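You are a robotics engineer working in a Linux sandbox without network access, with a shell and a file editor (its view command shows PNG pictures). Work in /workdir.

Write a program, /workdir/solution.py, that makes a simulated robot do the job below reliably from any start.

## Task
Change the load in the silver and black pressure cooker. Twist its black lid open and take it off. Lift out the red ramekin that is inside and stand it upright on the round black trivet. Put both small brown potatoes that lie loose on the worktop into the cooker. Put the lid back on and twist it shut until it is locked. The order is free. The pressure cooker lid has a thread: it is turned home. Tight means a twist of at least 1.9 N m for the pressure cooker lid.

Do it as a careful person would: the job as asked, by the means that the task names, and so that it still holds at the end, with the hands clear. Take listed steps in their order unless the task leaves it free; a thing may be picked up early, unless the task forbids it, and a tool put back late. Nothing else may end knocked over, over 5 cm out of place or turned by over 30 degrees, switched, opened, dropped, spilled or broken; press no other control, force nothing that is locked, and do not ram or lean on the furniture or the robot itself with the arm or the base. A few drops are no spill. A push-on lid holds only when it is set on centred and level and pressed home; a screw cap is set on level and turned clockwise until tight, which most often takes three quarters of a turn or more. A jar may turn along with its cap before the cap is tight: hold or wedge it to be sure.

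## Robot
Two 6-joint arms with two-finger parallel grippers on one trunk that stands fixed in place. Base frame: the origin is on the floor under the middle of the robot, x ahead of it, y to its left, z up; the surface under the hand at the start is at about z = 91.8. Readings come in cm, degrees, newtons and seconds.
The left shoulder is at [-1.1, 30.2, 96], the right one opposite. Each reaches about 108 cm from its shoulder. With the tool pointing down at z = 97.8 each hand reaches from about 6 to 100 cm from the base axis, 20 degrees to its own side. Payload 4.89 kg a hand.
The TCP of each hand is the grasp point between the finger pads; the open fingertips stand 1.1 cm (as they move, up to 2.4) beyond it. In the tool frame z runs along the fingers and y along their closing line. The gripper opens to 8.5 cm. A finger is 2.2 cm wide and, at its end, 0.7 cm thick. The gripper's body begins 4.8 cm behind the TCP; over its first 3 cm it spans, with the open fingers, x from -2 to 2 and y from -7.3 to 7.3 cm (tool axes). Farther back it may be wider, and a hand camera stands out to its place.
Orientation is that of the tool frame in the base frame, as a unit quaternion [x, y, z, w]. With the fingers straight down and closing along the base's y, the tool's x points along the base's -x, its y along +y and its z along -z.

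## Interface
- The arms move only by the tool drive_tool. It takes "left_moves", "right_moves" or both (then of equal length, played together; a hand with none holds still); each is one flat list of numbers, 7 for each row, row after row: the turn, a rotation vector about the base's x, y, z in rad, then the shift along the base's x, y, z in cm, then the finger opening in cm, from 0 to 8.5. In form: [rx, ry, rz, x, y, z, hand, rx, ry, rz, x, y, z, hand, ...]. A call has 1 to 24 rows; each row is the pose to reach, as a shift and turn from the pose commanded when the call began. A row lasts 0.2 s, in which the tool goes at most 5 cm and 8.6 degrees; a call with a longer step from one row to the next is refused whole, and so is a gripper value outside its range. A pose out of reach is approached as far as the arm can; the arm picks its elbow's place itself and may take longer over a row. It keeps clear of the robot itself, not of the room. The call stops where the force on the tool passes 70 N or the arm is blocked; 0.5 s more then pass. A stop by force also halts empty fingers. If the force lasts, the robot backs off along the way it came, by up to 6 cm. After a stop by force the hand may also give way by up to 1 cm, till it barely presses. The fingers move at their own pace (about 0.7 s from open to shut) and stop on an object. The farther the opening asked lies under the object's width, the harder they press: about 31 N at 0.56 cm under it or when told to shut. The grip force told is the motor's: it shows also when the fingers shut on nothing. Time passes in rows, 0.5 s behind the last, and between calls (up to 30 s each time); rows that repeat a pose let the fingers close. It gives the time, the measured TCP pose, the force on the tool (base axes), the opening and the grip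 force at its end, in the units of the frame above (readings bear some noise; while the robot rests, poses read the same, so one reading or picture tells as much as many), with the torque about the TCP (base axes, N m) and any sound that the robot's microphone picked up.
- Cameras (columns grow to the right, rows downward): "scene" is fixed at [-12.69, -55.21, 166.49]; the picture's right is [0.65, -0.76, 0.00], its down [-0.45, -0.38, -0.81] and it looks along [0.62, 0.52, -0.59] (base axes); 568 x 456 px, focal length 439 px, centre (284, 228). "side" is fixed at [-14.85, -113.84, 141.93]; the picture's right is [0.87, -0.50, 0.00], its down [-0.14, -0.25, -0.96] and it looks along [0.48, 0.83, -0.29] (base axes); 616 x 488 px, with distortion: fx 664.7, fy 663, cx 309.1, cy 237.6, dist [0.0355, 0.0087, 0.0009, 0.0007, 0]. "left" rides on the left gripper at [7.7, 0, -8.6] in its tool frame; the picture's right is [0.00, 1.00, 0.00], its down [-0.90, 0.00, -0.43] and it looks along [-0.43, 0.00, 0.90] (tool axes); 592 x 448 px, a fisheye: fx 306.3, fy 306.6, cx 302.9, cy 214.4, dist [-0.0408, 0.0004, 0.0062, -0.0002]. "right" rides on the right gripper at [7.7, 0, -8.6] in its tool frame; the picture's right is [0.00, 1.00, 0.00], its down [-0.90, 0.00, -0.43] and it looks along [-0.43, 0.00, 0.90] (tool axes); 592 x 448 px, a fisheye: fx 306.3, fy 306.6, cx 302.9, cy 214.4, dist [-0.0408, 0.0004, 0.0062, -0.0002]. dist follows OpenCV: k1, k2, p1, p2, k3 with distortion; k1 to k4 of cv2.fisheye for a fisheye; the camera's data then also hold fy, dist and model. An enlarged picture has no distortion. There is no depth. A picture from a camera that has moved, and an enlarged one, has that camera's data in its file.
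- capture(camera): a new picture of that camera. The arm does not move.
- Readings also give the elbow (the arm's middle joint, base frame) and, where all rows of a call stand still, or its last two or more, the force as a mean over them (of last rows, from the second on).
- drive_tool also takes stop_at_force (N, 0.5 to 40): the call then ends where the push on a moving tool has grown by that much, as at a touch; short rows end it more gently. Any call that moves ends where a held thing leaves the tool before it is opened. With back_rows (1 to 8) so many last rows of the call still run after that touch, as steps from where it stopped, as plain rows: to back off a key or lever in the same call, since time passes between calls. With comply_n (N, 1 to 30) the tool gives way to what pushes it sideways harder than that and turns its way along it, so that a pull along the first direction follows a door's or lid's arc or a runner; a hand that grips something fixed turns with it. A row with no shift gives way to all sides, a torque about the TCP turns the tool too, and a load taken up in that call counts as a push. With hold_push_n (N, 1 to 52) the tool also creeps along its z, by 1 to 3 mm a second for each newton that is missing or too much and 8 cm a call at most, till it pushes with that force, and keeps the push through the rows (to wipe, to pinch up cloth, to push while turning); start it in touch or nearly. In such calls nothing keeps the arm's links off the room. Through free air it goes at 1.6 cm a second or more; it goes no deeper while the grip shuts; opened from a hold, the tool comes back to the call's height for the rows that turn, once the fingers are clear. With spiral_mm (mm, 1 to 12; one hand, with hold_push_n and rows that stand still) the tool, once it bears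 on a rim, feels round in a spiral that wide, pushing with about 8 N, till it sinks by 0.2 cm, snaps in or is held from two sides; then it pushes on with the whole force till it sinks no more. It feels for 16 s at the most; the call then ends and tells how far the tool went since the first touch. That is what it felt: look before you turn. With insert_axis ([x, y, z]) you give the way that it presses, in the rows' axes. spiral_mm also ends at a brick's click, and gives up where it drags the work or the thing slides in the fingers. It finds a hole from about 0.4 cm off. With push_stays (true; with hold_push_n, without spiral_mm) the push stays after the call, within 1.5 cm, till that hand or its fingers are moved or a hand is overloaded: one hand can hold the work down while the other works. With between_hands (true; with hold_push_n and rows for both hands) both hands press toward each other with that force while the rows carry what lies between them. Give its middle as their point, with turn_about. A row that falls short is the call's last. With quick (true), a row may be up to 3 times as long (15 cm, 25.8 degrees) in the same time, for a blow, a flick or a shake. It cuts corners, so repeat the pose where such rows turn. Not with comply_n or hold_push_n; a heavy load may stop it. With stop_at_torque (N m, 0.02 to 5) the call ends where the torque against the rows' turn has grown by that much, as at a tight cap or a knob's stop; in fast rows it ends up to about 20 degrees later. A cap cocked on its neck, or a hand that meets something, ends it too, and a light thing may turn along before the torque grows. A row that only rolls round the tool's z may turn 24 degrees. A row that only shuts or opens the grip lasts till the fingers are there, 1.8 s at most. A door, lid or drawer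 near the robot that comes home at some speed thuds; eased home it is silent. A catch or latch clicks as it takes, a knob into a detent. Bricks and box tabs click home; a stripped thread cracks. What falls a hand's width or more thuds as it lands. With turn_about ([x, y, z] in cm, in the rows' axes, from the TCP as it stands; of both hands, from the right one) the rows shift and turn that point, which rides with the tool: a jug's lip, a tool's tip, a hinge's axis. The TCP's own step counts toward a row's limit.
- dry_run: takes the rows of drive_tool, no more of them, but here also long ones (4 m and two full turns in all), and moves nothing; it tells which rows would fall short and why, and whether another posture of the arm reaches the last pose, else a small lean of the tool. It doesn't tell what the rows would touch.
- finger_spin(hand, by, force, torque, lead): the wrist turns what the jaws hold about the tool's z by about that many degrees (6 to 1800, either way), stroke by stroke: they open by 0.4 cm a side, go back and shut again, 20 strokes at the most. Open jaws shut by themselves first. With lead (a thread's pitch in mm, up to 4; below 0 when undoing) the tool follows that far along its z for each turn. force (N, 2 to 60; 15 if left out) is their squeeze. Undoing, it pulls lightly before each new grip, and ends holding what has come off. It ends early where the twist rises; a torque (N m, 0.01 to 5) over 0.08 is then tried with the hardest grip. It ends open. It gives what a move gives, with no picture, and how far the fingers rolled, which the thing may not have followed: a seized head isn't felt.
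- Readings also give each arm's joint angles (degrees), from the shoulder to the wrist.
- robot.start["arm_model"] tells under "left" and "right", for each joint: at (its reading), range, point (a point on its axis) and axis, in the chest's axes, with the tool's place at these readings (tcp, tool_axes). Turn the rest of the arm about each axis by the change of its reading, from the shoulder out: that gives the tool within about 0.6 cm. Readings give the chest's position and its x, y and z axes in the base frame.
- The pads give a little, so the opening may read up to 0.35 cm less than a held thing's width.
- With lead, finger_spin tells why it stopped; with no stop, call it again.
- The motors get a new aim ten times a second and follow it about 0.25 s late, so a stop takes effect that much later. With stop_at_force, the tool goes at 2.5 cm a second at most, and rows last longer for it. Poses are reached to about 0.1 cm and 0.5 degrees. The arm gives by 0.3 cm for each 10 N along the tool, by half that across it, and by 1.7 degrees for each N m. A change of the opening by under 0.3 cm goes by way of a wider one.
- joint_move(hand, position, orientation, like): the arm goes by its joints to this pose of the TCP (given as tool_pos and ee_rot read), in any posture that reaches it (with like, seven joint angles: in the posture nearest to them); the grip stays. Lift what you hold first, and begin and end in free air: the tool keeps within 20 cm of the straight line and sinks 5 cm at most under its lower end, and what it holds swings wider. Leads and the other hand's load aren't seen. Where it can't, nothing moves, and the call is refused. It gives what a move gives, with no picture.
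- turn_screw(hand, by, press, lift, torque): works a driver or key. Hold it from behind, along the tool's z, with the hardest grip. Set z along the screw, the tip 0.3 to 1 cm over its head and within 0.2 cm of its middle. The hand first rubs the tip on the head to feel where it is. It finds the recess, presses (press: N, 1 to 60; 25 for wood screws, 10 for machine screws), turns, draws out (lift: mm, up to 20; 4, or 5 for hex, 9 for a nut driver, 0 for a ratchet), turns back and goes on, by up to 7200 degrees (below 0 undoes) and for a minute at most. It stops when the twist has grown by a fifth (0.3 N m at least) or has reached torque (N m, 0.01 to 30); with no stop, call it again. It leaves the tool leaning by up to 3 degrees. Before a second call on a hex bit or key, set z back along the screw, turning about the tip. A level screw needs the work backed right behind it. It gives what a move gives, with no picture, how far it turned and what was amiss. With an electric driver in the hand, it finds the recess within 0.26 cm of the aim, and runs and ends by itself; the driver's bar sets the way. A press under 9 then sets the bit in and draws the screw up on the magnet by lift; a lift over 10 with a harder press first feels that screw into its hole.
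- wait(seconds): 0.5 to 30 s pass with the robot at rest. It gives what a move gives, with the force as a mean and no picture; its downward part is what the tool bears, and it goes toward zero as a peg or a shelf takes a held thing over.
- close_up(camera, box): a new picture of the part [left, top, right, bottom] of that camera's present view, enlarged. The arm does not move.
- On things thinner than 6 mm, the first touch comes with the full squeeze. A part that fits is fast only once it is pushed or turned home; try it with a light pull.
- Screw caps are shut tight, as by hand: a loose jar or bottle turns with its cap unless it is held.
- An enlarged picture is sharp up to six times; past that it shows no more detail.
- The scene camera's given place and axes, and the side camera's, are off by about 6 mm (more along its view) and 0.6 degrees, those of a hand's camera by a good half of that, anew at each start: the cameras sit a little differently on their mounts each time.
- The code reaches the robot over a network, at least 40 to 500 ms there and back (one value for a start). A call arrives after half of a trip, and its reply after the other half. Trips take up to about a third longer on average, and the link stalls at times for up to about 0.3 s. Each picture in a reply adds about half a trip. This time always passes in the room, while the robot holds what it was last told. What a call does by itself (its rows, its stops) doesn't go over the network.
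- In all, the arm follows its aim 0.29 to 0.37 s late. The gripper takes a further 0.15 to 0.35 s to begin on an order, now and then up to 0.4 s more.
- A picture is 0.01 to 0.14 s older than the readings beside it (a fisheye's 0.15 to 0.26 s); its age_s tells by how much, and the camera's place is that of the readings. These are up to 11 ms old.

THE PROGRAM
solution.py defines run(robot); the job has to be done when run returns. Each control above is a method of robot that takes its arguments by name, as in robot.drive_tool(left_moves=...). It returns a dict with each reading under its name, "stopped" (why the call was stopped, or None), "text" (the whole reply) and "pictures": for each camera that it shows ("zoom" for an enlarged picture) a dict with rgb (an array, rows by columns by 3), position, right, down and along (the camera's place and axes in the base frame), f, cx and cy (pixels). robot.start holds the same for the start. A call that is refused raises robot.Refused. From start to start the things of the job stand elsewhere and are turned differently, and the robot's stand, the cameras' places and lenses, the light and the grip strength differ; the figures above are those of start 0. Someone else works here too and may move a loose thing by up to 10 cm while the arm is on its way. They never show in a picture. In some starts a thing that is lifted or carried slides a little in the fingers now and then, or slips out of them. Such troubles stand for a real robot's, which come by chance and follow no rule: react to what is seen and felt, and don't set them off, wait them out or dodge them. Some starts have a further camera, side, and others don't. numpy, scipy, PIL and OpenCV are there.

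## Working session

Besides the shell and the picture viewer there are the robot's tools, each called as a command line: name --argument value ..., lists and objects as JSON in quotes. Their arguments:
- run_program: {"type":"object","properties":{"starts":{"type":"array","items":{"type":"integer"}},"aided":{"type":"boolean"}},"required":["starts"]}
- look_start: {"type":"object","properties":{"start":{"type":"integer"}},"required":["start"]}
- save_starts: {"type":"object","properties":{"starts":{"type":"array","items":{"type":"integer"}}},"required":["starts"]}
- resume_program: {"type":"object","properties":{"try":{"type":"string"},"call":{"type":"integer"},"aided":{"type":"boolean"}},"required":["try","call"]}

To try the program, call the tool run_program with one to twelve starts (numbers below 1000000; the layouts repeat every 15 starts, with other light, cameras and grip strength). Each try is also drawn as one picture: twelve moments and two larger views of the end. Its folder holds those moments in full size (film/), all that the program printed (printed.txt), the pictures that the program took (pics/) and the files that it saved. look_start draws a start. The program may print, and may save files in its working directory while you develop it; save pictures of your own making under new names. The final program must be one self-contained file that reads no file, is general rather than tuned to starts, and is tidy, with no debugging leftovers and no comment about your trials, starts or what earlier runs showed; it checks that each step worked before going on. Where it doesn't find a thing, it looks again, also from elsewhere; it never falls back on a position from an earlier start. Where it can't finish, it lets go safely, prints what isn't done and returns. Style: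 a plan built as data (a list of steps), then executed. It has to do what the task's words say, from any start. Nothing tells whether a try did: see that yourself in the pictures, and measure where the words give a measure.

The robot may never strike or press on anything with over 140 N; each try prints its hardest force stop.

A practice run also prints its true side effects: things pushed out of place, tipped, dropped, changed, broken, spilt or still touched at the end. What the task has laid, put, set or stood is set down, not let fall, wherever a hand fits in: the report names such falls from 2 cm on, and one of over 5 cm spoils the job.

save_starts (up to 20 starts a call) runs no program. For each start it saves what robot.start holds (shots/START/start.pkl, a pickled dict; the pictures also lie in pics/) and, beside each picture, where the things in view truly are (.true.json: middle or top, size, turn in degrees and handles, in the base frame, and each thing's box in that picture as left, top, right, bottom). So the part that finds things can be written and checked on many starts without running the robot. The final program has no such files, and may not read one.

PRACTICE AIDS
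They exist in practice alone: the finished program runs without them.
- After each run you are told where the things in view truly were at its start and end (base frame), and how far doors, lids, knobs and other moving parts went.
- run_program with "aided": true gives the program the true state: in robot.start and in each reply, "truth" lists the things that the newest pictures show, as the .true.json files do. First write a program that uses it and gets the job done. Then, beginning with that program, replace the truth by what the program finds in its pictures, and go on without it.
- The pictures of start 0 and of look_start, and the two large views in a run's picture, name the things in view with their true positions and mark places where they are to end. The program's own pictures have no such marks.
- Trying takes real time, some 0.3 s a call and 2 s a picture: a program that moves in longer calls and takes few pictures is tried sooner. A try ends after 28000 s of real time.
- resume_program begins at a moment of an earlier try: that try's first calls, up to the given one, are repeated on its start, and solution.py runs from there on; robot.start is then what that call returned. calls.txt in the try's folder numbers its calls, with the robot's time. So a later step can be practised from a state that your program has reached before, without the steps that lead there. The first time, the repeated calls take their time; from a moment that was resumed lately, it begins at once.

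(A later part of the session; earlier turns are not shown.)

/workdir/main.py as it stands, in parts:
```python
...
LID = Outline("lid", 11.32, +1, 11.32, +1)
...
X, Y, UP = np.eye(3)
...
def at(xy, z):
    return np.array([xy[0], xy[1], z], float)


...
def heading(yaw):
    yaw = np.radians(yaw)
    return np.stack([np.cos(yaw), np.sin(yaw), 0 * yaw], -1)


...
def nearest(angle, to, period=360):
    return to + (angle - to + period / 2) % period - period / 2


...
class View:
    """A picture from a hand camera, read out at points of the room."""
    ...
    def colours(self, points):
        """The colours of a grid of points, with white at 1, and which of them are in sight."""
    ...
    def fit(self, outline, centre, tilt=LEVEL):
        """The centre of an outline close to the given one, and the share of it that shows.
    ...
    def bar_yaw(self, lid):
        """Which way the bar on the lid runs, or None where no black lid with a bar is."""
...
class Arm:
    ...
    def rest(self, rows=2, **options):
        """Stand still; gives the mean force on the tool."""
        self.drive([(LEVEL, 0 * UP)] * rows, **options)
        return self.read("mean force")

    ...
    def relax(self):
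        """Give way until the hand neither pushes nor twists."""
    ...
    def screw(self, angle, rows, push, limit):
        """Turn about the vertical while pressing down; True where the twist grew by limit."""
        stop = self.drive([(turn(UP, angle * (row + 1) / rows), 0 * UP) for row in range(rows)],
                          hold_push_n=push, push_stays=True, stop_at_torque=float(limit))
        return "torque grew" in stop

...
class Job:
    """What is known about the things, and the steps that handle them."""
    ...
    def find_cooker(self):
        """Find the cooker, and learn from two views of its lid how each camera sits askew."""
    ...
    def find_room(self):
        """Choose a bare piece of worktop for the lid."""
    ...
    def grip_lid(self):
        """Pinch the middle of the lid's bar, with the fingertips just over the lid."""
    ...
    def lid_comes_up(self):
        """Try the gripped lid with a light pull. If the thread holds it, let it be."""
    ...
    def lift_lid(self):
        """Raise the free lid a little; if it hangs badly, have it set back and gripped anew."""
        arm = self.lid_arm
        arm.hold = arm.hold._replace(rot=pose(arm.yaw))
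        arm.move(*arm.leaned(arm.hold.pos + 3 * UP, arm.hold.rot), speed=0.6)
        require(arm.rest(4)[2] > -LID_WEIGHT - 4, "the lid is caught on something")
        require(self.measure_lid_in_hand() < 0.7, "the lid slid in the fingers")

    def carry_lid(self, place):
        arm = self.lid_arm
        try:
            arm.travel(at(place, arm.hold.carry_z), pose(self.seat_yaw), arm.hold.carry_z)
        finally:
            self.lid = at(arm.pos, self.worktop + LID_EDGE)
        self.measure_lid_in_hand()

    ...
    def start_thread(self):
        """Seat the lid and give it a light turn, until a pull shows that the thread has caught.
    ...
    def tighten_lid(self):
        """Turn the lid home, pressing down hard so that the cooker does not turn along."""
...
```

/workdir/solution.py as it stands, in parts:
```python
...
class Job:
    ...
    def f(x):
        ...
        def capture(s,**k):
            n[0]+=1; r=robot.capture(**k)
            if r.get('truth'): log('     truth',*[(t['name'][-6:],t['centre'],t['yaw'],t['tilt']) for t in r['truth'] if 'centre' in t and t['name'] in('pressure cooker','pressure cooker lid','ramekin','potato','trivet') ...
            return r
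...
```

```bash
cd /workdir && grep -v truth runs/012_start0/log.txt | grep -E "^==|check_|measure|plan_pinch|comes_up|!!" | cut -c1-150; echo; grep -v truth runs/012_start0/log.txt | sed -n '/== seat_lid/,/check_closed/p' | cut -c1-140
```

```text
== find_cooker
   . check_cameras -> None  ('[(-0.12 0.13 0.36) (0.13 0.10 -0.46)]', 91.8, 'None')
== open_cooker
== find_room
== grip_lid
   26 look grip_lid measure_lid_in_hand
   . measure_lid_in_hand -> 0.13 (0.05 0.06 5.24) 
   . lid_comes_up -> True  
   42 look lift_lid measure_lid_in_hand
   . measure_lid_in_hand -> 0.33 (-0.24 -0.01 5.11) 
== lay_lid_aside
   44 look carry_lid measure_lid_in_hand
   . measure_lid_in_hand -> 0.06 (-0.25 0.05 5.12) 
   . check_open -> None  ('[(-0.12 0.13 0.31) (0.13 0.10 -0.51)]', np.float64(91.85000000000001), '(52.19 60.80 91.80)')
== move_ramekin
== grip_ramekin left
   . check_ramekin -> None  ('[(-0.12 0.13 0.31) (0.13 0.10 -0.51)]', np.float64(91.85000000000001), '(52.19 60.80 91.80)')
== load_potato 1
== pick_potato
   . plan_pinch right P(49.80 -34.60 94.05) arr(82, 3) -> [(49.69 -34.55 94.15) R(65.52 0.00 0.00) 6.34]  
   . check_potatoes 1 -> None  ('[(-0.12 0.13 0.31) (0.13 0.10 -0.51)]', np.float64(91.85000000000001), '(52.19 60.80 91.80)')
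== load_potato 2
== pick_potato
   . plan_pinch right P(56.13 -44.43 94.05) arr(160, 3) -> [(56.14 -44.47 94.15) R(20.97 0.00 0.00) 6.50]  
   . check_potatoes 2 -> None  ('[(-0.12 0.13 0.31) (0.13 0.10 -0.51)]', np.float64(91.85000000000001), '(52.19 60.80 91.80)')
== close_cooker
== grip_lid
   156 look grip_lid measure_lid_in_hand
   . measure_lid_in_hand -> 0.08 (-0.03 0.08 5.35) 
   . lid_comes_up -> True  
   167 look lift_lid measure_lid_in_hand
   . measure_lid_in_hand -> 0.01 (-0.03 0.09 5.36) 
   170 look carry_lid measure_lid_in_hand
   . measure_lid_in_hand -> 0.03 (-0.05 0.07 5.33) 
== seat_lid (60.15 -0.13 108.29)
   175 look seat_lid measure_lid_in_hand
   . measure_lid_in_hand -> 0.04 (-0.03 0.04 5.35) 
   . lid_comes_up -> False  
== tighten_lid
193 453.1 l 59.97 -0.52 115.01 R -115 0 0 F -1.2 -1.3 0.1 T 0.44 w 2.76 30 row 6 (left hand): the torque grew by the amount asked; the commanded pose 
   . check_closed -> None  ('[(-0.12 0.13 0.31) (0.13 0.10 -0.51)]', np.float64(91.85000000000001), '(52.19 60.80 91.80)')
== clear_hands
   . check_hands -> None  ('[(-0.12 0.13 0.31) (0.13 0.10 -0.51)]', np.float64(91.85000000000001), '(52.19 60.80 91.80)')
!! Done: the ramekin is on the trivet and both potatoes are in the locked cooker.

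== seat_lid (60.15 -0.13 108.29)
171 410.0 l 60.06 -0.03 115.9 R -53 0 0 F 0.21 0.06 -6.57 T 0.01 w 1.57 31 
172 411.7 l 59.98 -0.14 115.81 R -53 0 0 F -0.1 0.31 -6.49 T 0.03 w 1.57 31 
173 413.6 l 60.01 -0.03 115.34 R -53 0 0 F -2.6 2.8 -4.0 T -0.03 w 1.57 31 row 6 (left hand): TOUCH; the commanded pose now lies on the row'
174 415.2 l 60.01 -0.03 115.34 R -53 0 0 F -4.0 4.0 -4.1 T 0.04 w 1.57 31 row 4 (left hand): TOUCH; the commanded pose now lies on the row's
   175 look seat_lid measure_lid_in_hand
   . measure_lid_in_hand -> 0.04 (-0.03 0.04 5.35) 
176 416.9 l 60.01 -0.03 115.34 R -53 0 0 F -0.66 4.19 3.12 T 0.05 w 1.57 30 
177 421.0 l 60.01 -0.06 115.32 R -75 0 0 F 0.1 2.3 2.1 T 1.04 w 1.65 31 
178 422.9 l 60.02 -0.07 115.32 R -75 0 0 F -2.28 2.41 2.71 T 0.36 w 1.65 31 
179 424.9 l 60.02 -0.08 115.32 R -74 0 0 F -1.25 2.24 0.61 T 0.42 w 1.6 31 
180 426.8 l 60.02 -0.08 115.31 R -74 0 0 F -0.17 0.08 2.68 T 0.2 w 1.6 31 
181 428.1 l 60.02 -0.08 115.32 R -74 0 0 F 0.8 -0.5 -5.4 T 0.16 w 1.6 31 
182 429.8 l 60.02 -0.08 115.32 R -74 0 0 F -0.69 -0.07 -6.38 T 0.23 w 1.6 31 
183 431.1 l 60.02 -0.08 115.32 R -74 0 0 F -3.2 -1.5 -16.8 T 0.21 w 1.56 31 
184 432.9 l 60.02 -0.08 115.32 R -74 0 0 F -3.29 -1.46 -15.39 T 0.15 w 1.56 31 
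185 434.6 l 60.02 -0.08 115.32 R -74 0 0 F -1.66 0.09 -16.96 T 0.24 w 1.56 31 
186 436.5 l 60.02 -0.08 115.32 R -74 0 0 F 2.99 0.08 -4.95 T 0.18 w 1.56 31 
187 438.4 l 60.02 -0.08 115.32 R -73 0 0 F -0.02 0.69 1.33 T 0.04 w 1.56 31 
   . lid_comes_up -> False  
== tighten_lid
188 440.1 l 60.0 -0.07 115.29 R -73 0 1 F 0.29 0.79 27.48 T 0.11 w 1.56 31 
189 442.6 l 60.0 -0.13 115.07 R -83 0 0 F 2.7 -1.0 45.0 T 1.22 w 1.8 31 
190 445.2 l 60.01 -0.25 115.04 R -95 0 1 F 2.2 -5.9 42.7 T 1.49 w 2.09 30 
191 447.7 l 59.98 -0.33 115.03 R -106 0 0 F -0.2 -6.8 42.5 T 1.7 w 2.34 30 
192 450.6 l 59.99 -0.44 115.02 R -112 0 0 F 1.6 -8.9 42.4 T 2.05 w 2.6 31 
193 453.1 l 59.97 -0.52 115.01 R -115 0 0 F -1.2 -1.3 0.1 T 0.44 w 2.76 30 row 6 (left hand): the torque grew by the amount asked; the comma
194 455.0 l 59.97 -0.49 115.02 R -114 0 0 F -2.07 -1.8 -3.09 T 0.61 w 2.69 31 
195 456.9 l 59.97 -0.47 115.02 R -113 0 0 F -2.42 2.37 -0.33 T 0.58 w 2.64 31 
196 458.8 l 59.99 -0.44 115.03 R -112 0 0 F -0.15 0.29 0.24 T 0.51 w 2.56 31 
197 461.4 l 59.99 -0.42 115.03 R -111 0 0 F -0.08 0.24 -1.36 T 0.03 w 5.08 0 
198 463.7 l 59.94 -0.37 125.71 R -112 0 0 F -0.4 0.3 0.44 T 0.0 w 5.08 0 
199 467.6 l 61.81 -2.49 125.89 R -53 -1 0 F -0.09 -0.32 0.16 T 0.0 w 5.08 0 
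200 469.5 l 61.81 -2.49 125.89 R -53 -1 0 F 0.16 -0.1 0.0 T 0.01 w 8.53 0 
   201 look locate look_down
   . bar_yaw (60.08 -0.09 109.96) -> 91.00  
   . find lid (60.15 -0.13 109.85) 18 0.55 -> (60.08 -0.09 109.96)  
   . check_closed -> None  ('[(-0.12 0.13 0.31) (0.13 0.10 -0.51)]', np.float64(91.85000000000001), '(52.19 60.80 91.80)')
```

View /workdir/runs/012_start0/film.png

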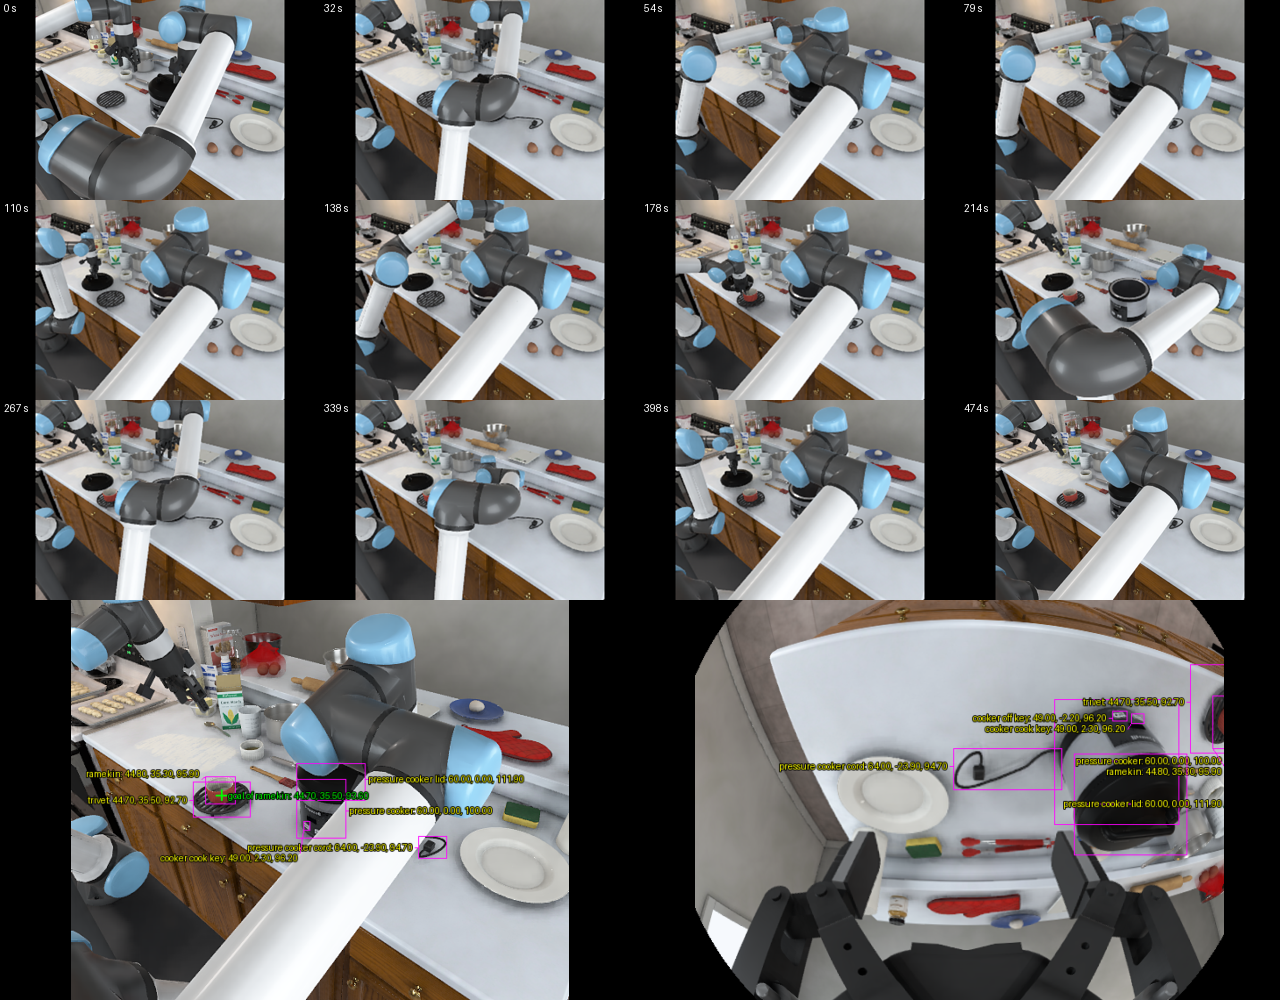

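```bash
cd /workdir && cat > dev/e9.py <<'E'
def run(robot):
    LOG=open('log.txt','w')
    def log(*a): print(*a,file=LOG,flush=True)
    job=Job(robot); job.find_cooker(); job.find_room(); job.grip_lid(); arm=job.lid_arm
    def ang():
        r=robot.capture(camera=arm.name); v=View(r['pictures'][arm.name],arm.pos,arm.rot,arm.width,arm.mount_error)
        lid=v.fit(LID,at(job.cooker,109.9))[0]; y0=nearest(v.bar_yaw(lid),arm.yaw,180)
        s=np.linspace(-6.8,-2.8,21); best=[]
        ys=y0+np.arange(-3,3,.1)
        for y in ys:
            rgb,_=v.colours(lid+4.5*UP+heading(y)*s[:,None,None]+heading(y+90)*np.linspace(-1.4,1.4,71)[:,None]); p=np.log(rgb.mean(-1)+.03).mean(0); p=np.diff(p)
            best.append(p)
        if not ref: ref.append(best[30])
        ck=[t for t in r['truth'] if t['name']=='pressure cooker' and 'centre' in t]; ld=[t for t in r['truth'] if t['name']=='pressure cooker lid' and 'centre' in t]
        return '%.1f(%d/%s)'%(ys[np.argmax(np.array(best)@ref[0])],ld[0]['yaw'],int(ck[0]['yaw']) if ck else '')
    ref=[]
    def steps(d,n,push,tag):
        arm.rest(4,hold_push_n=push,push_stays=True); o=[ang()]
        for i in range(n):
            arm.screw(d,4,push,4.5); o.append('%s:%.2f'%(ang(),arm.twist))
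        log(tag,*o); arm.relax()
    steps(6,11,50,'open0'); log(job.lid_comes_up()); job.lift_lid(); job.carry_lid(job.cooker); log(job.seat_yaw,job.start_thread(),ang(),job.tighten_lid(),ang()); arm.relax(); log(ang())
    steps(6,14,50,'open1'); log(job.lid_comes_up()); job.lift_lid(); job.carry_lid(job.cooker); log(job.start_thread())
    steps(-3,19,52,'close')
E
cat main.py dev/e9.py > solution.py
```

```text
(no output)
```

run_program --starts '[0]' --aided true

```text
start 0: the program ran to its end; ended at 307 s after 201 calls; force stops 0; side effects: pressure cooker/cap is still touched; picture: runs/013_start0/film.png
truly, at the start (base frame, cm): pressure cooker middle [60.0, 0.0, 100.0], turned -90.0 degrees; trivet top [44.7, 35.5, 93.6], turned -172.0 degrees; potato middle [56.1, -44.2, 93.5], turned -10.0 degrees; potato middle [49.9, -34.3, 93.9], turned 61.0 degrees; pressure cooker lid middle [60.0, 0.0, 111.9], turned -90.0 degrees; cooker cook key middle [49.0, 2.3, 96.2], slid to -0.0 (shut 0.0, open 0.2); cooker off key middle [49.0, -2.3, 96.2], slid to -0.0 (shut 0.0, open 0.2); pressure cooker cord middle [64.0, -23.9, 94.7]; pressure cooker plug middle [67.0, -27.0, 92.9], turned -90.0 degrees; trivet middle [44.7, 35.5, 92.7], turned -172.0 degrees
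truly, at the end (base frame, cm): pressure cooker middle [59.8, 0.2, 100.0], turned -93.0 degrees; trivet top [44.7, 35.5, 93.6], turned -172.0 degrees; potato middle [56.1, -44.2, 93.5], turned -10.0 degrees; potato middle [49.9, -34.3, 93.9], turned 61.0 degrees; pressure cooker lid middle [59.8, 0.2, 111.9], turned -92.0 degrees; cooker off key middle [48.7, -1.5, 96.2], slid to -0.0 (shut 0.0, open 0.2); cooker cook key middle [48.9, 3.0, 96.2], slid to -0.0 (shut 0.0, open 0.2); pressure cooker cord middle [63.6, -23.8, 94.7]; pressure cooker plug middle [67.0, -27.0, 92.9], turned -90.0 degrees; linen drawer middle [57.5, 3.6, 77.0], slid to 0.0 (shut 0.0, open 40.0); pastry brush middle [65.0, 33.0, 92.4], turned -86.0 degrees; whisk middle [74.0, 28.0, 94.5], turned -88.0 degrees; cheese bowl middle [96.0, 8.0, 95.2], turned -90.0 degrees; trivet middle [44.7, 35.5, 92.7], turned -172.0 degrees
truly, parts that move: cooker cook key slides from 0 (shut) to 2 (open) mm: -0 at the start, -0 to -0 on the way, -0 at the end; cooker off key slides from 0 (shut) to 2 (open) mm: -0 at the start, -0 to -0 on the way, -0 at the end; linen drawer slides from 0 (shut) to 400 (open) mm: 0 at the start, 0 to 0 on the way, 0 at the end
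```

```bash
cd /workdir && cat runs/013_start0/log.txt; ./mk
```

```text
open0 -90.0(-90/-90) -89.9(-90/-90):-1.43 -89.1(-89/-90):-1.68 -84.4(-85/-90):-1.79 -77.9(-78/-90):-1.33 -71.2(-71/-90):-0.94 -64.2(-64/-90):-0.48 -55.7(-56/-90):-0.30 -51.5(-52/-90):-1.26 -46.0(-46/-90):-1.31 -40.1(-40/-90):-1.31 -34.0(-34/-90):-1.30
True
-53.0 True -73.0(-73/-90) True -90.5(-89/-90)
-90.5(-89/-90)
open1 -90.5(-89/-90) -89.4(-89/-90):0.12 -89.6(-89/-90):0.02 -89.4(-89/-90):0.09 -89.4(-89/-90):-0.66 -88.5(-89/-90):-1.61 -85.3(-85/-90):-1.76 -79.9(-80/-90):-1.55 -72.8(-73/-90):-1.04 -66.1(-66/-90):-0.62 -59.2(-59/-90):-0.29 -53.4(-53/-90):-0.52 -48.6(-49/-90):-0.95 -42.8(-43/-90):-1.09 -37.1(-37/-90):-1.11
True
True
close -73.2(-73/-90) -73.9(-74/-90):1.08 -76.5(-76/-90):1.24 -78.7(-79/-90):1.40 -80.6(-81/-90):1.40 -81.5(-81/-90):1.29 -81.7(-81/-90):1.36 -81.9(-82/-90):1.45 -82.6(-82/-90):1.62 -83.6(-83/-90):1.62 -85.6(-85/-90):1.64 -88.6(-88/-90):1.65 -90.0(-89/-90):1.74 -90.1(-89/-90):1.94 -90.4(-89/-90):2.14 -90.6(-89/-91):2.30 -91.0(-90/-91):2.61 -91.6(-90/-91):2.60 -92.0(-91/-92):2.91 -93.5(-92/-93):3.07
```

```bash
cd /workdir; cat > dev/s.sh <<'E'
#!/bin/bash
# s.sh runprefix : troubles, slides, sounds
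for d in /workdir/runs/$1_*; do echo "## $(basename $d) $(grep -c seat_lid\ \( $d/log.txt) seats; grip $(grep -m1 -E ' w 1\.[4-6]' $d/log.txt | sed 's/.* w [0-9.]* //')"; grep -E "^!! [^D]|heard|left the tool|Traceback|out of reach|measure_lid_in_hand -> (0\.[5-9]|[1-9])" $d/log.txt | cut -c1-170; done
E
cat > dev/l.sh <<'E'
#!/bin/bash
# l.sh run from to
awk -v a=$2 -v b=$3 '{if($1+0>0)n=$1; if(n>=a&&n<=b)print}' /workdir/runs/$1/log.txt | sed -e 's/; the commanded.*//; s/ ([a-z]* hand)://' | cut -c1-${4:-150}
E
chmod +x dev/*.sh
```

```text
(no output)
```

run_program --starts '[21,22,23,24,25,26,27,28,29,31]'

```text
start 21: the program ran to its end; ended at 462 s after 200 calls; force stops 0; side effects: none; picture: runs/014_start21/film.png
truly, at the start (base frame, cm): pressure cooker middle [65.0, 0.0, 100.0], turned -90.0 degrees; trivet top [50.8, 24.7, 93.6], turned 116.0 degrees; potato middle [57.6, -39.7, 93.5], turned 163.0 degrees; potato middle [69.8, -20.0, 93.9], turned -107.0 degrees; pressure cooker lid middle [65.0, 0.0, 111.9], turned -90.0 degrees; cooker cook key middle [54.0, 2.3, 96.2], slid to -0.0 (shut 0.0, open 0.2); cooker off key middle [54.0, -2.3, 96.2], slid to -0.0 (shut 0.0, open 0.2); trivet middle [50.8, 24.7, 92.7], turned 116.0 degrees
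truly, at the end (base frame, cm): pressure cooker middle [65.0, 0.0, 100.0], turned -90.0 degrees; ramekin middle [50.6, 24.7, 95.9], turned -93.0 degrees; trivet top [50.8, 24.7, 93.6], turned 116.0 degrees; potato middle [64.9, 4.3, 96.5], turned -122.0 degrees; potato middle [64.9, -4.2, 96.9], turned 128.0 degrees; trivet middle [50.8, 24.7, 92.7], turned 116.0 degrees; pressure cooker lid middle [65.0, 0.0, 111.9], turned -90.0 degrees
truly, parts that move: cooker cook key slides from 0 (shut) to 2 (open) mm: -0 at the start, -0 to -0 on the way, -0 at the end; cooker off key slides from 0 (shut) to 2 (open) mm: -0 at the start, -0 to -0 on the way, -0 at the end; linen drawer slides from 0 (shut) to 400 (open) mm: 0 at the start, 0 to 0 on the way, 0 at the end; corn starch box flap turns from 0 (shut) to 170 (open) degrees: 100 at the start, 100 to 100 on the way, 100 at the end; cutlery drawer slides from 0 (shut) to 400 (open) mm: 0 at the start, 0 to 0 on the way, 0 at the end; utensil drawer slides from 0 (shut) to 400 (open) mm: 0 at the start, 0 to 0 on the way, 0 at the end; end drawer slides from 0 (shut) to 400 (open) mm: 0 at the start, 0 to 0 on the way, 0 at the end
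200 Done: the ramekin is on the trivet and both potatoes are in the locked cooker.

start 22: the program ran to its end; ended at 521 s after 219 calls; force stops 0; side effects: none; picture: runs/014_start22/film.png
truly, at the start (base frame, cm): pressure cooker middle [70.0, 0.0, 100.0], turned -90.0 degrees; trivet top [53.1, 45.0, 93.6], turned -95.0 degrees; potato middle [78.1, -16.5, 93.9], turned 76.0 degrees; potato middle [65.3, -24.9, 93.9], turned -146.0 degrees; pressure cooker lid middle [70.0, 0.0, 111.9], turned -90.0 degrees; cooker off key middle [59.0, -2.3, 96.2], slid to -0.0 (shut 0.0, open 0.2); cooker cook key middle [59.0, 2.3, 96.2], slid to -0.0 (shut 0.0, open 0.2)
truly, at the end (base frame, cm): pressure cooker middle [70.0, 0.0, 100.0], turned -90.0 degrees; ramekin middle [53.4, 44.9, 95.9], turned -89.0 degrees; trivet top [53.1, 45.0, 93.6], turned -95.0 degrees; potato middle [70.2, -4.4, 96.5], turned -33.0 degrees; potato middle [69.9, 4.2, 96.9], turned -89.0 degrees; trivet middle [53.1, 45.0, 92.7], turned -95.0 degrees
truly, parts that move: cooker off key slides from 0 (shut) to 2 (open) mm: -0 at the start, -0 to -0 on the way, -0 at the end; cooker cook key slides from 0 (shut) to 2 (open) mm: -0 at the start, -0 to -0 on the way, -0 at the end; linen drawer slides from 0 (shut) to 400 (open) mm: 0 at the start, 0 to 0 on the way, 0 at the end; corn starch box flap turns from 0 (shut) to 170 (open) degrees: 100 at the start, 100 to 100 on the way, 100 at the end; baking soda box flap turns from 0 (shut) to 170 (open) degrees: 84 at the start, 84 to 84 on the way, 84 at the end; cutlery drawer slides from 0 (shut) to 400 (open) mm: 0 at the start, 0 to 0 on the way, 0 at the end; utensil drawer slides from 0 (shut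) to 400 (open) mm: 0 at the start, 0 to 0 on the way, 0 at the end; end drawer slides from 0 (shut) to 400 (open) mm: 0 at the start, 0 to 0 on the way, 0 at the end
67 Trying to stand the ramekin on the trivet: something is in the way of the left hand.
219 Done: the ramekin is on the trivet and both potatoes are in the locked cooker.

start 23: the program ran to its end; ended at 470 s after 227 calls; force stops 0; side effects: none; picture: runs/014_start23/film.png
truly, at the start (base frame, cm): pressure cooker middle [65.0, 5.0, 100.0], turned -90.0 degrees; trivet top [50.7, 31.9, 93.6], turned -7.0 degrees; potato middle [60.6, -21.5, 93.5], turned -78.0 degrees; potato middle [50.3, -14.1, 93.9], turned -18.0 degrees; pressure cooker lid middle [65.0, 5.0, 111.9], turned -90.0 degrees; cooker cook key middle [54.0, 7.3, 96.2], slid to -0.0 (shut 0.0, open 0.2); cooker off key middle [54.0, 2.7, 96.2], slid to -0.0 (shut 0.0, open 0.2); trivet middle [50.7, 31.9, 92.7], turned -7.0 degrees
truly, at the end (base frame, cm): pressure cooker middle [64.9, 5.0, 100.0], turned -93.0 degrees; ramekin middle [50.4, 31.9, 95.9], turned -94.0 degrees; trivet top [50.7, 31.9, 93.6], turned -7.0 degrees; potato middle [65.3, 9.3, 96.5], turned -113.0 degrees; potato middle [64.8, 0.2, 96.9], turned -81.0 degrees; trivet middle [50.7, 31.9, 92.7], turned -7.0 degrees; pressure cooker lid middle [64.9, 5.0, 111.9], turned -93.0 degrees; cooker cook key middle [54.1, 7.9, 96.2], slid to -0.0 (shut 0.0, open 0.2); cooker off key middle [53.8, 3.3, 96.2], slid to -0.0 (shut 0.0, open 0.2)
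truly, parts that move: cooker cook key slides from 0 (shut) to 2 (open) mm: -0 at the start, -0 to -0 on the way, -0 at the end; cooker off key slides from 0 (shut) to 2 (open) mm: -0 at the start, -0 to -0 on the way, -0 at the end; linen drawer slides from 0 (shut) to 400 (open) mm: 0 at the start, 0 to 0 on the way, 0 at the end; corn starch box flap turns from 0 (shut) to 170 (open) degrees: 100 at the start, 100 to 100 on the way, 100 at the end; cutlery drawer slides from 0 (shut) to 400 (open) mm: 0 at the start, 0 to 0 on the way, 0 at the end; utensil drawer slides from 0 (shut) to 400 (open) mm: 0 at the start, 0 to 0 on the way, 0 at the end; end drawer slides from 0 (shut) to 400 (open) mm: 0 at the start, 0 to 0 on the way, 0 at the end
163 Trying to put the lid on and twist it tight: the lid slipped out of the fingers.
227 Done: the ramekin is on the trivet and both potatoes are in the locked cooker.

start 24: the program ran to its end; ended at 464 s after 206 calls; force stops 0; side effects: none; picture: runs/014_start24/film.png
truly, at the start (base frame, cm): pressure cooker middle [60.0, 5.0, 100.0], turned -90.0 degrees; trivet top [47.6, 45.2, 93.6], turned -47.0 degrees; potato middle [39.7, -10.7, 93.5], turned 169.0 degrees; potato middle [52.4, -52.5, 93.9], turned 121.0 degrees; pressure cooker lid middle [60.0, 5.0, 111.9], turned -90.0 degrees; cooker cook key middle [49.0, 7.3, 96.2], slid to -0.0 (shut 0.0, open 0.2); cooker off key middle [49.0, 2.7, 96.2], slid to -0.0 (shut 0.0, open 0.2)
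truly, at the end (base frame, cm): pressure cooker middle [60.0, 5.0, 100.0], turned -90.0 degrees; ramekin middle [47.4, 45.1, 95.9], turned -93.0 degrees; trivet top [47.6, 45.2, 93.6], turned -47.0 degrees; potato middle [59.9, 0.6, 96.5], turned 66.0 degrees; potato middle [60.0, 9.8, 96.9], turned 105.0 degrees; pressure cooker lid middle [60.0, 5.0, 111.9], turned -89.0 degrees; trivet middle [47.6, 45.2, 92.7], turned -47.0 degrees; cooker cook key middle [49.0, 7.3, 96.2], slid to -0.0 (shut 0.0, open 0.2); cooker off key middle [49.0, 2.8, 96.2], slid to -0.0 (shut 0.0, open 0.2); pressure cooker cord middle [64.0, -18.9, 94.7]
truly, parts that move: cooker cook key slides from 0 (shut) to 2 (open) mm: -0 at the start, -0 to -0 on the way, -0 at the end; cooker off key slides from 0 (shut) to 2 (open) mm: -0 at the start, -0 to -0 on the way, -0 at the end; linen drawer slides from 0 (shut) to 400 (open) mm: 0 at the start, 0 to 0 on the way, 0 at the end; corn starch box flap turns from 0 (shut) to 170 (open) degrees: 100 at the start, 100 to 100 on the way, 100 at the end; baking soda box flap turns from 0 (shut) to 170 (open) degrees: 84 at the start, 84 to 84 on the way, 84 at the end; cutlery drawer slides from 0 (shut) to 400 (open) mm: 0 at the start, 0 to 0 on the way, 0 at the end; end drawer slides from 0 (shut) to 400 (open) mm: 0 at the start, 0 to 0 on the way, 0 at the end
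206 Done: the ramekin is on the trivet and both potatoes are in the locked cooker.

start 25: the program ran to its end; ended at 358 s after 148 calls; force stops 0; side effects: none; picture: runs/014_start25/film.png
truly, at the start (base frame, cm): pressure cooker middle [65.0, 5.0, 100.0], turned -90.0 degrees; trivet top [51.3, 37.2, 93.6], turned -44.0 degrees; potato middle [45.7, 1.2, 93.5], turned 8.0 degrees; potato middle [45.1, -53.1, 93.9], turned -151.0 degrees; pressure cooker lid middle [65.0, 5.0, 111.9], turned -90.0 degrees; cooker off key middle [54.0, 2.7, 96.2], slid to -0.0 (shut 0.0, open 0.2); cooker cook key middle [54.0, 7.3, 96.2], slid to -0.0 (shut 0.0, open 0.2)
truly, at the end (base frame, cm): pressure cooker middle [65.0, 5.0, 100.0], turned -90.0 degrees; ramekin middle [64.9, 9.1, 97.1], turned -78.0 degrees; trivet top [51.3, 37.2, 93.6], turned -44.0 degrees; potato middle [45.7, 1.2, 93.5], turned 8.0 degrees; potato middle [45.1, -53.1, 93.9], turned -151.0 degrees; trivet middle [51.3, 37.2, 92.7], turned -44.0 degrees; cooker cook key middle [54.0, 7.3, 96.2], slid to -0.0 (shut 0.0, open 0.2)
truly, parts that move: cooker off key slides from 0 (shut) to 2 (open) mm: -0 at the start, -0 to -0 on the way, -0 at the end; cooker cook key slides from 0 (shut) to 2 (open) mm: -0 at the start, -0 to -0 on the way, -0 at the end; linen drawer slides from 0 (shut) to 400 (open) mm: 0 at the start, 0 to 0 on the way, 0 at the end; cutlery drawer slides from 0 (shut) to 400 (open) mm: 0 at the start, 0 to 0 on the way, 0 at the end; corn starch box flap turns from 0 (shut) to 170 (open) degrees: 100 at the start, 100 to 100 on the way, 100 at the end
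67 Trying to stand the ramekin on the trivet: the left arm fell short.
88 Trying to stand the ramekin on the trivet: the left arm fell short.
113 Trying to stand the ramekin on the trivet: the left arm fell short.
138 Trying to stand the ramekin on the trivet: the left arm fell short.
148 Not done: stand the ramekin on the trivet; put the first potato into the cooker; put the second potato into the cooker; put the lid on and twist it tight; take the hands clear.

start 26: the program ran to its end; ended at 498 s after 231 calls; force stops 0; side effects: none; picture: runs/014_start26/film.png
truly, at the start (base frame, cm): pressure cooker middle [60.0, 0.0, 100.0], turned -90.0 degrees; trivet top [47.2, 34.9, 93.6], turned -123.0 degrees; potato middle [43.2, -45.2, 93.5], turned -79.0 degrees; potato middle [55.3, -31.7, 93.9], turned -26.0 degrees; pressure cooker lid middle [60.0, 0.0, 111.9], turned -90.0 degrees; cooker off key middle [49.0, -2.3, 96.2], slid to -0.0 (shut 0.0, open 0.2); pressure cooker cord middle [64.0, -23.9, 94.7]; cooker cook key middle [49.0, 2.3, 96.2], slid to -0.0 (shut 0.0, open 0.2); pressure cooker plug middle [67.0, -27.0, 92.9], turned -90.0 degrees
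truly, at the end (base frame, cm): pressure cooker middle [60.0, 0.0, 100.0], turned -90.0 degrees; ramekin middle [46.9, 34.6, 95.9], turned -96.0 degrees; trivet top [47.2, 34.9, 93.6], turned -123.0 degrees; potato middle [60.0, -4.4, 96.5], turned 71.0 degrees; potato middle [60.3, 4.5, 96.9], turned -71.0 degrees; trivet middle [47.2, 34.9, 92.7], turned -123.0 degrees; pressure cooker lid middle [60.0, 0.0, 111.9], turned -89.0 degrees; pressure cooker cord middle [63.9, -23.9, 94.7]; cooker cook key middle [49.0, 2.3, 96.2], slid to -0.0 (shut 0.0, open 0.2); cooker off key middle [49.0, -2.2, 96.2], slid to -0.0 (shut 0.0, open 0.2)
truly, parts that move: cooker off key slides from 0 (shut) to 2 (open) mm: -0 at the start, -0 to -0 on the way, -0 at the end; cooker cook key slides from 0 (shut) to 2 (open) mm: -0 at the start, -0 to -0 on the way, -0 at the end; linen drawer slides from 0 (shut) to 400 (open) mm: 0 at the start, 0 to 0 on the way, 0 at the end; corn starch box flap turns from 0 (shut) to 170 (open) degrees: 100 at the start, 100 to 100 on the way, 100 at the end; cutlery drawer slides from 0 (shut) to 400 (open) mm: 0 at the start, 0 to 0 on the way, 0 at the end; utensil drawer slides from 0 (shut) to 400 (open) mm: 0 at the start, 0 to 0 on the way, 0 at the end; end drawer slides from 0 (shut) to 400 (open) mm: 0 at the start, 0 to 0 on the way, 0 at the end
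169 Trying to put the lid on and twist it tight: the lid slipped out of the fingers.
231 Done: the ramekin is on the trivet and both potatoes are in the locked cooker.

start 27: the program ran to its end; ended at 493 s after 207 calls; force stops 0; side effects: none; picture: runs/014_start27/film.png
truly, at the start (base frame, cm): pressure cooker middle [70.0, -5.0, 100.0], turned -90.0 degrees; trivet top [57.3, 37.6, 93.6], turned 104.0 degrees; potato middle [54.1, -14.1, 93.5], turned 85.0 degrees; potato middle [60.6, -58.5, 93.9], turned -76.0 degrees; pressure cooker lid middle [70.0, -5.0, 111.9], turned -90.0 degrees; cooker cook key middle [59.0, -2.7, 96.2], slid to -0.0 (shut 0.0, open 0.2); cooker off key middle [59.0, -7.3, 96.2], slid to -0.0 (shut 0.0, open 0.2)
truly, at the end (base frame, cm): pressure cooker middle [70.0, -5.0, 100.0], turned -91.0 degrees; ramekin middle [56.8, 37.4, 95.9], turned -95.0 degrees; trivet top [57.3, 37.6, 93.6], turned 104.0 degrees; potato middle [70.1, -0.8, 96.5], turned 94.0 degrees; potato middle [70.0, -9.0, 96.9], turned 105.0 degrees; trivet middle [57.3, 37.6, 92.7], turned 104.0 degrees; pressure cooker lid middle [70.0, -5.0, 111.9], turned -90.0 degrees; cooker off key middle [59.0, -7.1, 96.2], slid to -0.0 (shut 0.0, open 0.2)
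truly, parts that move: cooker cook key slides from 0 (shut) to 2 (open) mm: -0 at the start, -0 to -0 on the way, -0 at the end; cooker off key slides from 0 (shut) to 2 (open) mm: -0 at the start, -0 to -0 on the way, -0 at the end; linen drawer slides from 0 (shut) to 400 (open) mm: 0 at the start, 0 to 0 on the way, 0 at the end; corn starch box flap turns from 0 (shut) to 170 (open) degrees: 100 at the start, 100 to 100 on the way, 100 at the end; baking soda box flap turns from 0 (shut) to 170 (open) degrees: 84 at the start, 84 to 84 on the way, 84 at the end; cutlery drawer slides from 0 (shut) to 400 (open) mm: 0 at the start, 0 to 0 on the way, 0 at the end; utensil drawer slides from 0 (shut) to 400 (open) mm: 0 at the start, 0 to 0 on the way, 0 at the end; end drawer slides from 0 (shut) to 400 (open) mm: 0 at the start, 0 to 0 on the way, 0 at the end
207 Done: the ramekin is on the trivet and both potatoes are in the locked cooker.

start 28: the program ran to its end; ended at 442 s after 197 calls; force stops 0; side effects: none; picture: runs/014_start28/film.png
truly, at the start (base frame, cm): pressure cooker middle [60.0, 0.0, 100.0], turned -90.0 degrees; trivet top [47.6, 28.8, 93.6], turned -52.0 degrees; potato middle [55.4, -33.3, 93.5], turned -25.0 degrees; potato middle [38.4, -38.8, 93.9], turned -116.0 degrees; pressure cooker lid middle [60.0, 0.0, 111.9], turned -90.0 degrees; cooker cook key middle [49.0, 2.3, 96.2], slid to -0.0 (shut 0.0, open 0.2); cooker off key middle [49.0, -2.3, 96.2], slid to -0.0 (shut 0.0, open 0.2); trivet middle [47.6, 28.8, 92.7], turned -52.0 degrees; pressure cooker cord middle [64.0, -23.9, 94.7]; pressure cooker plug middle [67.0, -27.0, 92.9], turned -90.0 degrees
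truly, at the end (base frame, cm): pressure cooker middle [60.0, 0.0, 100.0], turned -90.0 degrees; ramekin middle [47.4, 28.5, 95.9], turned -96.0 degrees; trivet top [47.6, 28.8, 93.6], turned -52.0 degrees; potato middle [60.0, 4.4, 96.5], turned -77.0 degrees; potato middle [60.1, -4.3, 96.9], turned 87.0 degrees; trivet middle [47.6, 28.8, 92.7], turned -52.0 degrees; pressure cooker lid middle [60.0, 0.0, 111.9], turned -89.0 degrees; pressure cooker cord middle [64.0, -23.9, 94.7]; cooker cook key middle [49.0, 2.3, 96.2], slid to -0.0 (shut 0.0, open 0.2); cooker off key middle [49.0, -2.2, 96.2], slid to -0.0 (shut 0.0, open 0.2)
truly, parts that move: cooker cook key slides from 0 (shut) to 2 (open) mm: -0 at the start, -0 to -0 on the way, -0 at the end; cooker off key slides from 0 (shut) to 2 (open) mm: -0 at the start, -0 to -0 on the way, -0 at the end; linen drawer slides from 0 (shut) to 400 (open) mm: 0 at the start, 0 to 0 on the way, 0 at the end; corn starch box flap turns from 0 (shut) to 170 (open) degrees: 100 at the start, 100 to 100 on the way, 100 at the end; cutlery drawer slides from 0 (shut) to 400 (open) mm: 0 at the start, 0 to 0 on the way, 0 at the end; end drawer slides from 0 (shut) to 400 (open) mm: 0 at the start, 0 to 0 on the way, 0 at the end
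197 Done: the ramekin is on the trivet and both potatoes are in the locked cooker.

start 29: the program ran to its end; ended at 437 s after 203 calls; force stops 0; side effects: none; picture: runs/014_start29/film.png
truly, at the start (base frame, cm): pressure cooker middle [65.0, 0.0, 100.0], turned -90.0 degrees; trivet top [50.9, 40.5, 93.6], turned 151.0 degrees; potato middle [45.3, -0.8, 93.5], turned -17.0 degrees; potato middle [58.2, -38.0, 93.9], turned 173.0 degrees; pressure cooker lid middle [65.0, 0.0, 111.9], turned -90.0 degrees; cooker off key middle [54.0, -2.3, 96.2], slid to -0.0 (shut 0.0, open 0.2); cooker cook key middle [54.0, 2.3, 96.2], slid to -0.0 (shut 0.0, open 0.2)
truly, at the end (base frame, cm): pressure cooker middle [64.9, 0.0, 100.0], turned -91.0 degrees; ramekin middle [50.6, 40.4, 95.9], turned -93.0 degrees; trivet top [50.9, 40.5, 93.6], turned 151.0 degrees; potato middle [64.9, -4.4, 96.5], turned -109.0 degrees; potato middle [64.9, 4.7, 96.9], turned 105.0 degrees; trivet middle [50.9, 40.5, 92.7], turned 151.0 degrees; pressure cooker lid middle [64.9, 0.0, 111.9], turned -90.0 degrees
truly, parts that move: cooker off key slides from 0 (shut) to 2 (open) mm: -0 at the start, -0 to -0 on the way, -0 at the end; cooker cook key slides from 0 (shut) to 2 (open) mm: -0 at the start, -0 to -0 on the way, -0 at the end; linen drawer slides from 0 (shut) to 400 (open) mm: 0 at the start, 0 to 0 on the way, 0 at the end; corn starch box flap turns from 0 (shut) to 170 (open) degrees: 100 at the start, 100 to 100 on the way, 100 at the end; baking soda box flap turns from 0 (shut) to 170 (open) degrees: 84 at the start, 84 to 84 on the way, 84 at the end; cutlery drawer slides from 0 (shut) to 400 (open) mm: 0 at the start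, 0 to 0 on the way, 0 at the end; utensil drawer slides from 0 (shut) to 400 (open) mm: 0 at the start, 0 to 0 on the way, 0 at the end; end drawer slides from 0 (shut) to 400 (open) mm: 0 at the start, 0 to 0 on the way, 0 at the end
203 Done: the ramekin is on the trivet and both potatoes are in the locked cooker.

start 31: the program ran to its end; ended at 433 s after 199 calls; force stops 0; side effects: none; picture: runs/014_start31/film.png
truly, at the start (base frame, cm): pressure cooker middle [65.0, 5.0, 100.0], turned -90.0 degrees; trivet top [53.9, 35.9, 93.6], turned 77.0 degrees; potato middle [63.1, -18.3, 93.5], turned -14.0 degrees; potato middle [52.2, -18.8, 93.9], turned -5.0 degrees; pressure cooker lid middle [65.0, 5.0, 111.9], turned -90.0 degrees; cooker off key middle [54.0, 2.7, 96.2], slid to -0.0 (shut 0.0, open 0.2); cooker cook key middle [54.0, 7.3, 96.2], slid to -0.0 (shut 0.0, open 0.2); trivet middle [53.9, 35.9, 92.7], turned 77.0 degrees
truly, at the end (base frame, cm): pressure cooker middle [65.0, 5.0, 100.0], turned -90.0 degrees; ramekin middle [53.6, 35.7, 95.9], turned -95.0 degrees; trivet top [53.9, 35.9, 93.6], turned 77.0 degrees; potato middle [65.0, 0.7, 96.5], turned 85.0 degrees; potato middle [65.1, 10.0, 96.9], turned 88.0 degrees; trivet middle [53.9, 35.9, 92.7], turned 77.0 degrees; pressure cooker lid middle [65.0, 5.0, 111.9], turned -90.0 degrees; cooker cook key middle [54.0, 7.3, 96.2], slid to -0.0 (shut 0.0, open 0.2)
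truly, parts that move: cooker off key slides from 0 (shut) to 2 (open) mm: -0 at the start, -0 to -0 on the way, -0 at the end; cooker cook key slides from 0 (shut) to 2 (open) mm: -0 at the start, -0 to -0 on the way, -0 at the end; linen drawer slides from 0 (shut) to 400 (open) mm: 0 at the start, 0 to 0 on the way, 0 at the end; cutlery drawer slides from 0 (shut) to 400 (open) mm: 0 at the start, 0 to 0 on the way, 0 at the end; corn starch box flap turns from 0 (shut) to 170 (open) degrees: 100 at the start, 100 to 100 on the way, 100 at the end; utensil drawer slides from 0 (shut) to 400 (open) mm: 0 at the start, 0 to 0 on the way, 0 at the end; end drawer slides from 0 (shut) to 400 (open) mm: 0 at the start, 0 to 0 on the way, 0 at the end
199 Done: the ramekin is on the trivet and both potatoes are in the locked cooker.
```

```bash
cd /workdir; dev/s.sh 014
```

```text
## 014_start21 1 seats; grip 39 
## 014_start22 1 seats; grip 37 
   . measure_lid_in_hand -> 0.59 (0.02 -0.06 5.67) 
!! Trying to stand the ramekin on the trivet: something is in the way of the left hand.
## 014_start23 1 seats; grip 23 
162 349.8 l 56.72 62.56 100.74 R -53 0 0 F -0.34 -0.58 8.93 T -0.02 w 0.03 18 row 3 (left hand): the held thing left the tool; the commanded pose is now the measured one
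!! Trying to put the lid on and twist it tight: the lid slipped out of the fingers.
## 014_start24 1 seats; grip 26 
   . measure_lid_in_hand -> 1.26 (0.02 0.10 6.56) 
## 014_start25 0 seats; grip 29 
   . measure_lid_in_hand -> 0.50 (-0.08 0.07 5.61) 
!! Trying to stand the ramekin on the trivet: the left arm fell short.
68 145.4 l 63.5 5.3 101.64 R -120 16 0 F 0.0 -0.5 0.3 T 0.05 w 3.45 0 row 5 (left hand): the held thing left the tool; the commanded pose is now the measured one
88 192.7 l 58.0 17.39 117.45 R 172 15 0 F 0.4 -0.1 -1.3 T 0.0 w 0.62 29 left hand out of reach, approached as far as the arm can: row 6 (row 6: joint 6 at its end (1 is a
!! Trying to stand the ramekin on the trivet: the left arm fell short.
113 257.8 l 57.65 18.06 117.37 R 173 14 0 F -0.6 0.0 -2.2 T 0.04 w 0.68 29 left hand out of reach, approached as far as the arm can: row 6 (row 6: joint 6 at its end (1 i
!! Trying to stand the ramekin on the trivet: the left arm fell short.
138 324.7 l 55.08 23.29 117.38 R 178 15 0 F 0.4 -1.0 -1.6 T 0.0 w 0.65 29 left hand out of reach, approached as far as the arm can: row 8 (row 8: joint 6 at its end (1 is
!! Trying to stand the ramekin on the trivet: the left arm fell short.
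!! Not done: stand the ramekin on the trivet; put the first potato into the cooker; put the second potato into the cooker; put the lid on and twist it tight; take the han
## 014_start26 1 seats; grip 27 
168 378.6 l 52.19 60.38 118.49 R -53 0 0 F -0.97 -0.12 0.74 T 0.01 w 0.01 21 row 9 (left hand): the held thing left the tool; the commanded pose is now the measured one
!! Trying to put the lid on and twist it tight: the lid slipped out of the fingers.
## 014_start27 1 seats; grip 25 
## 014_start28 1 seats; grip 27 
## 014_start29 1 seats; grip 35 
## 014_start31 1 seats; grip 44 
```

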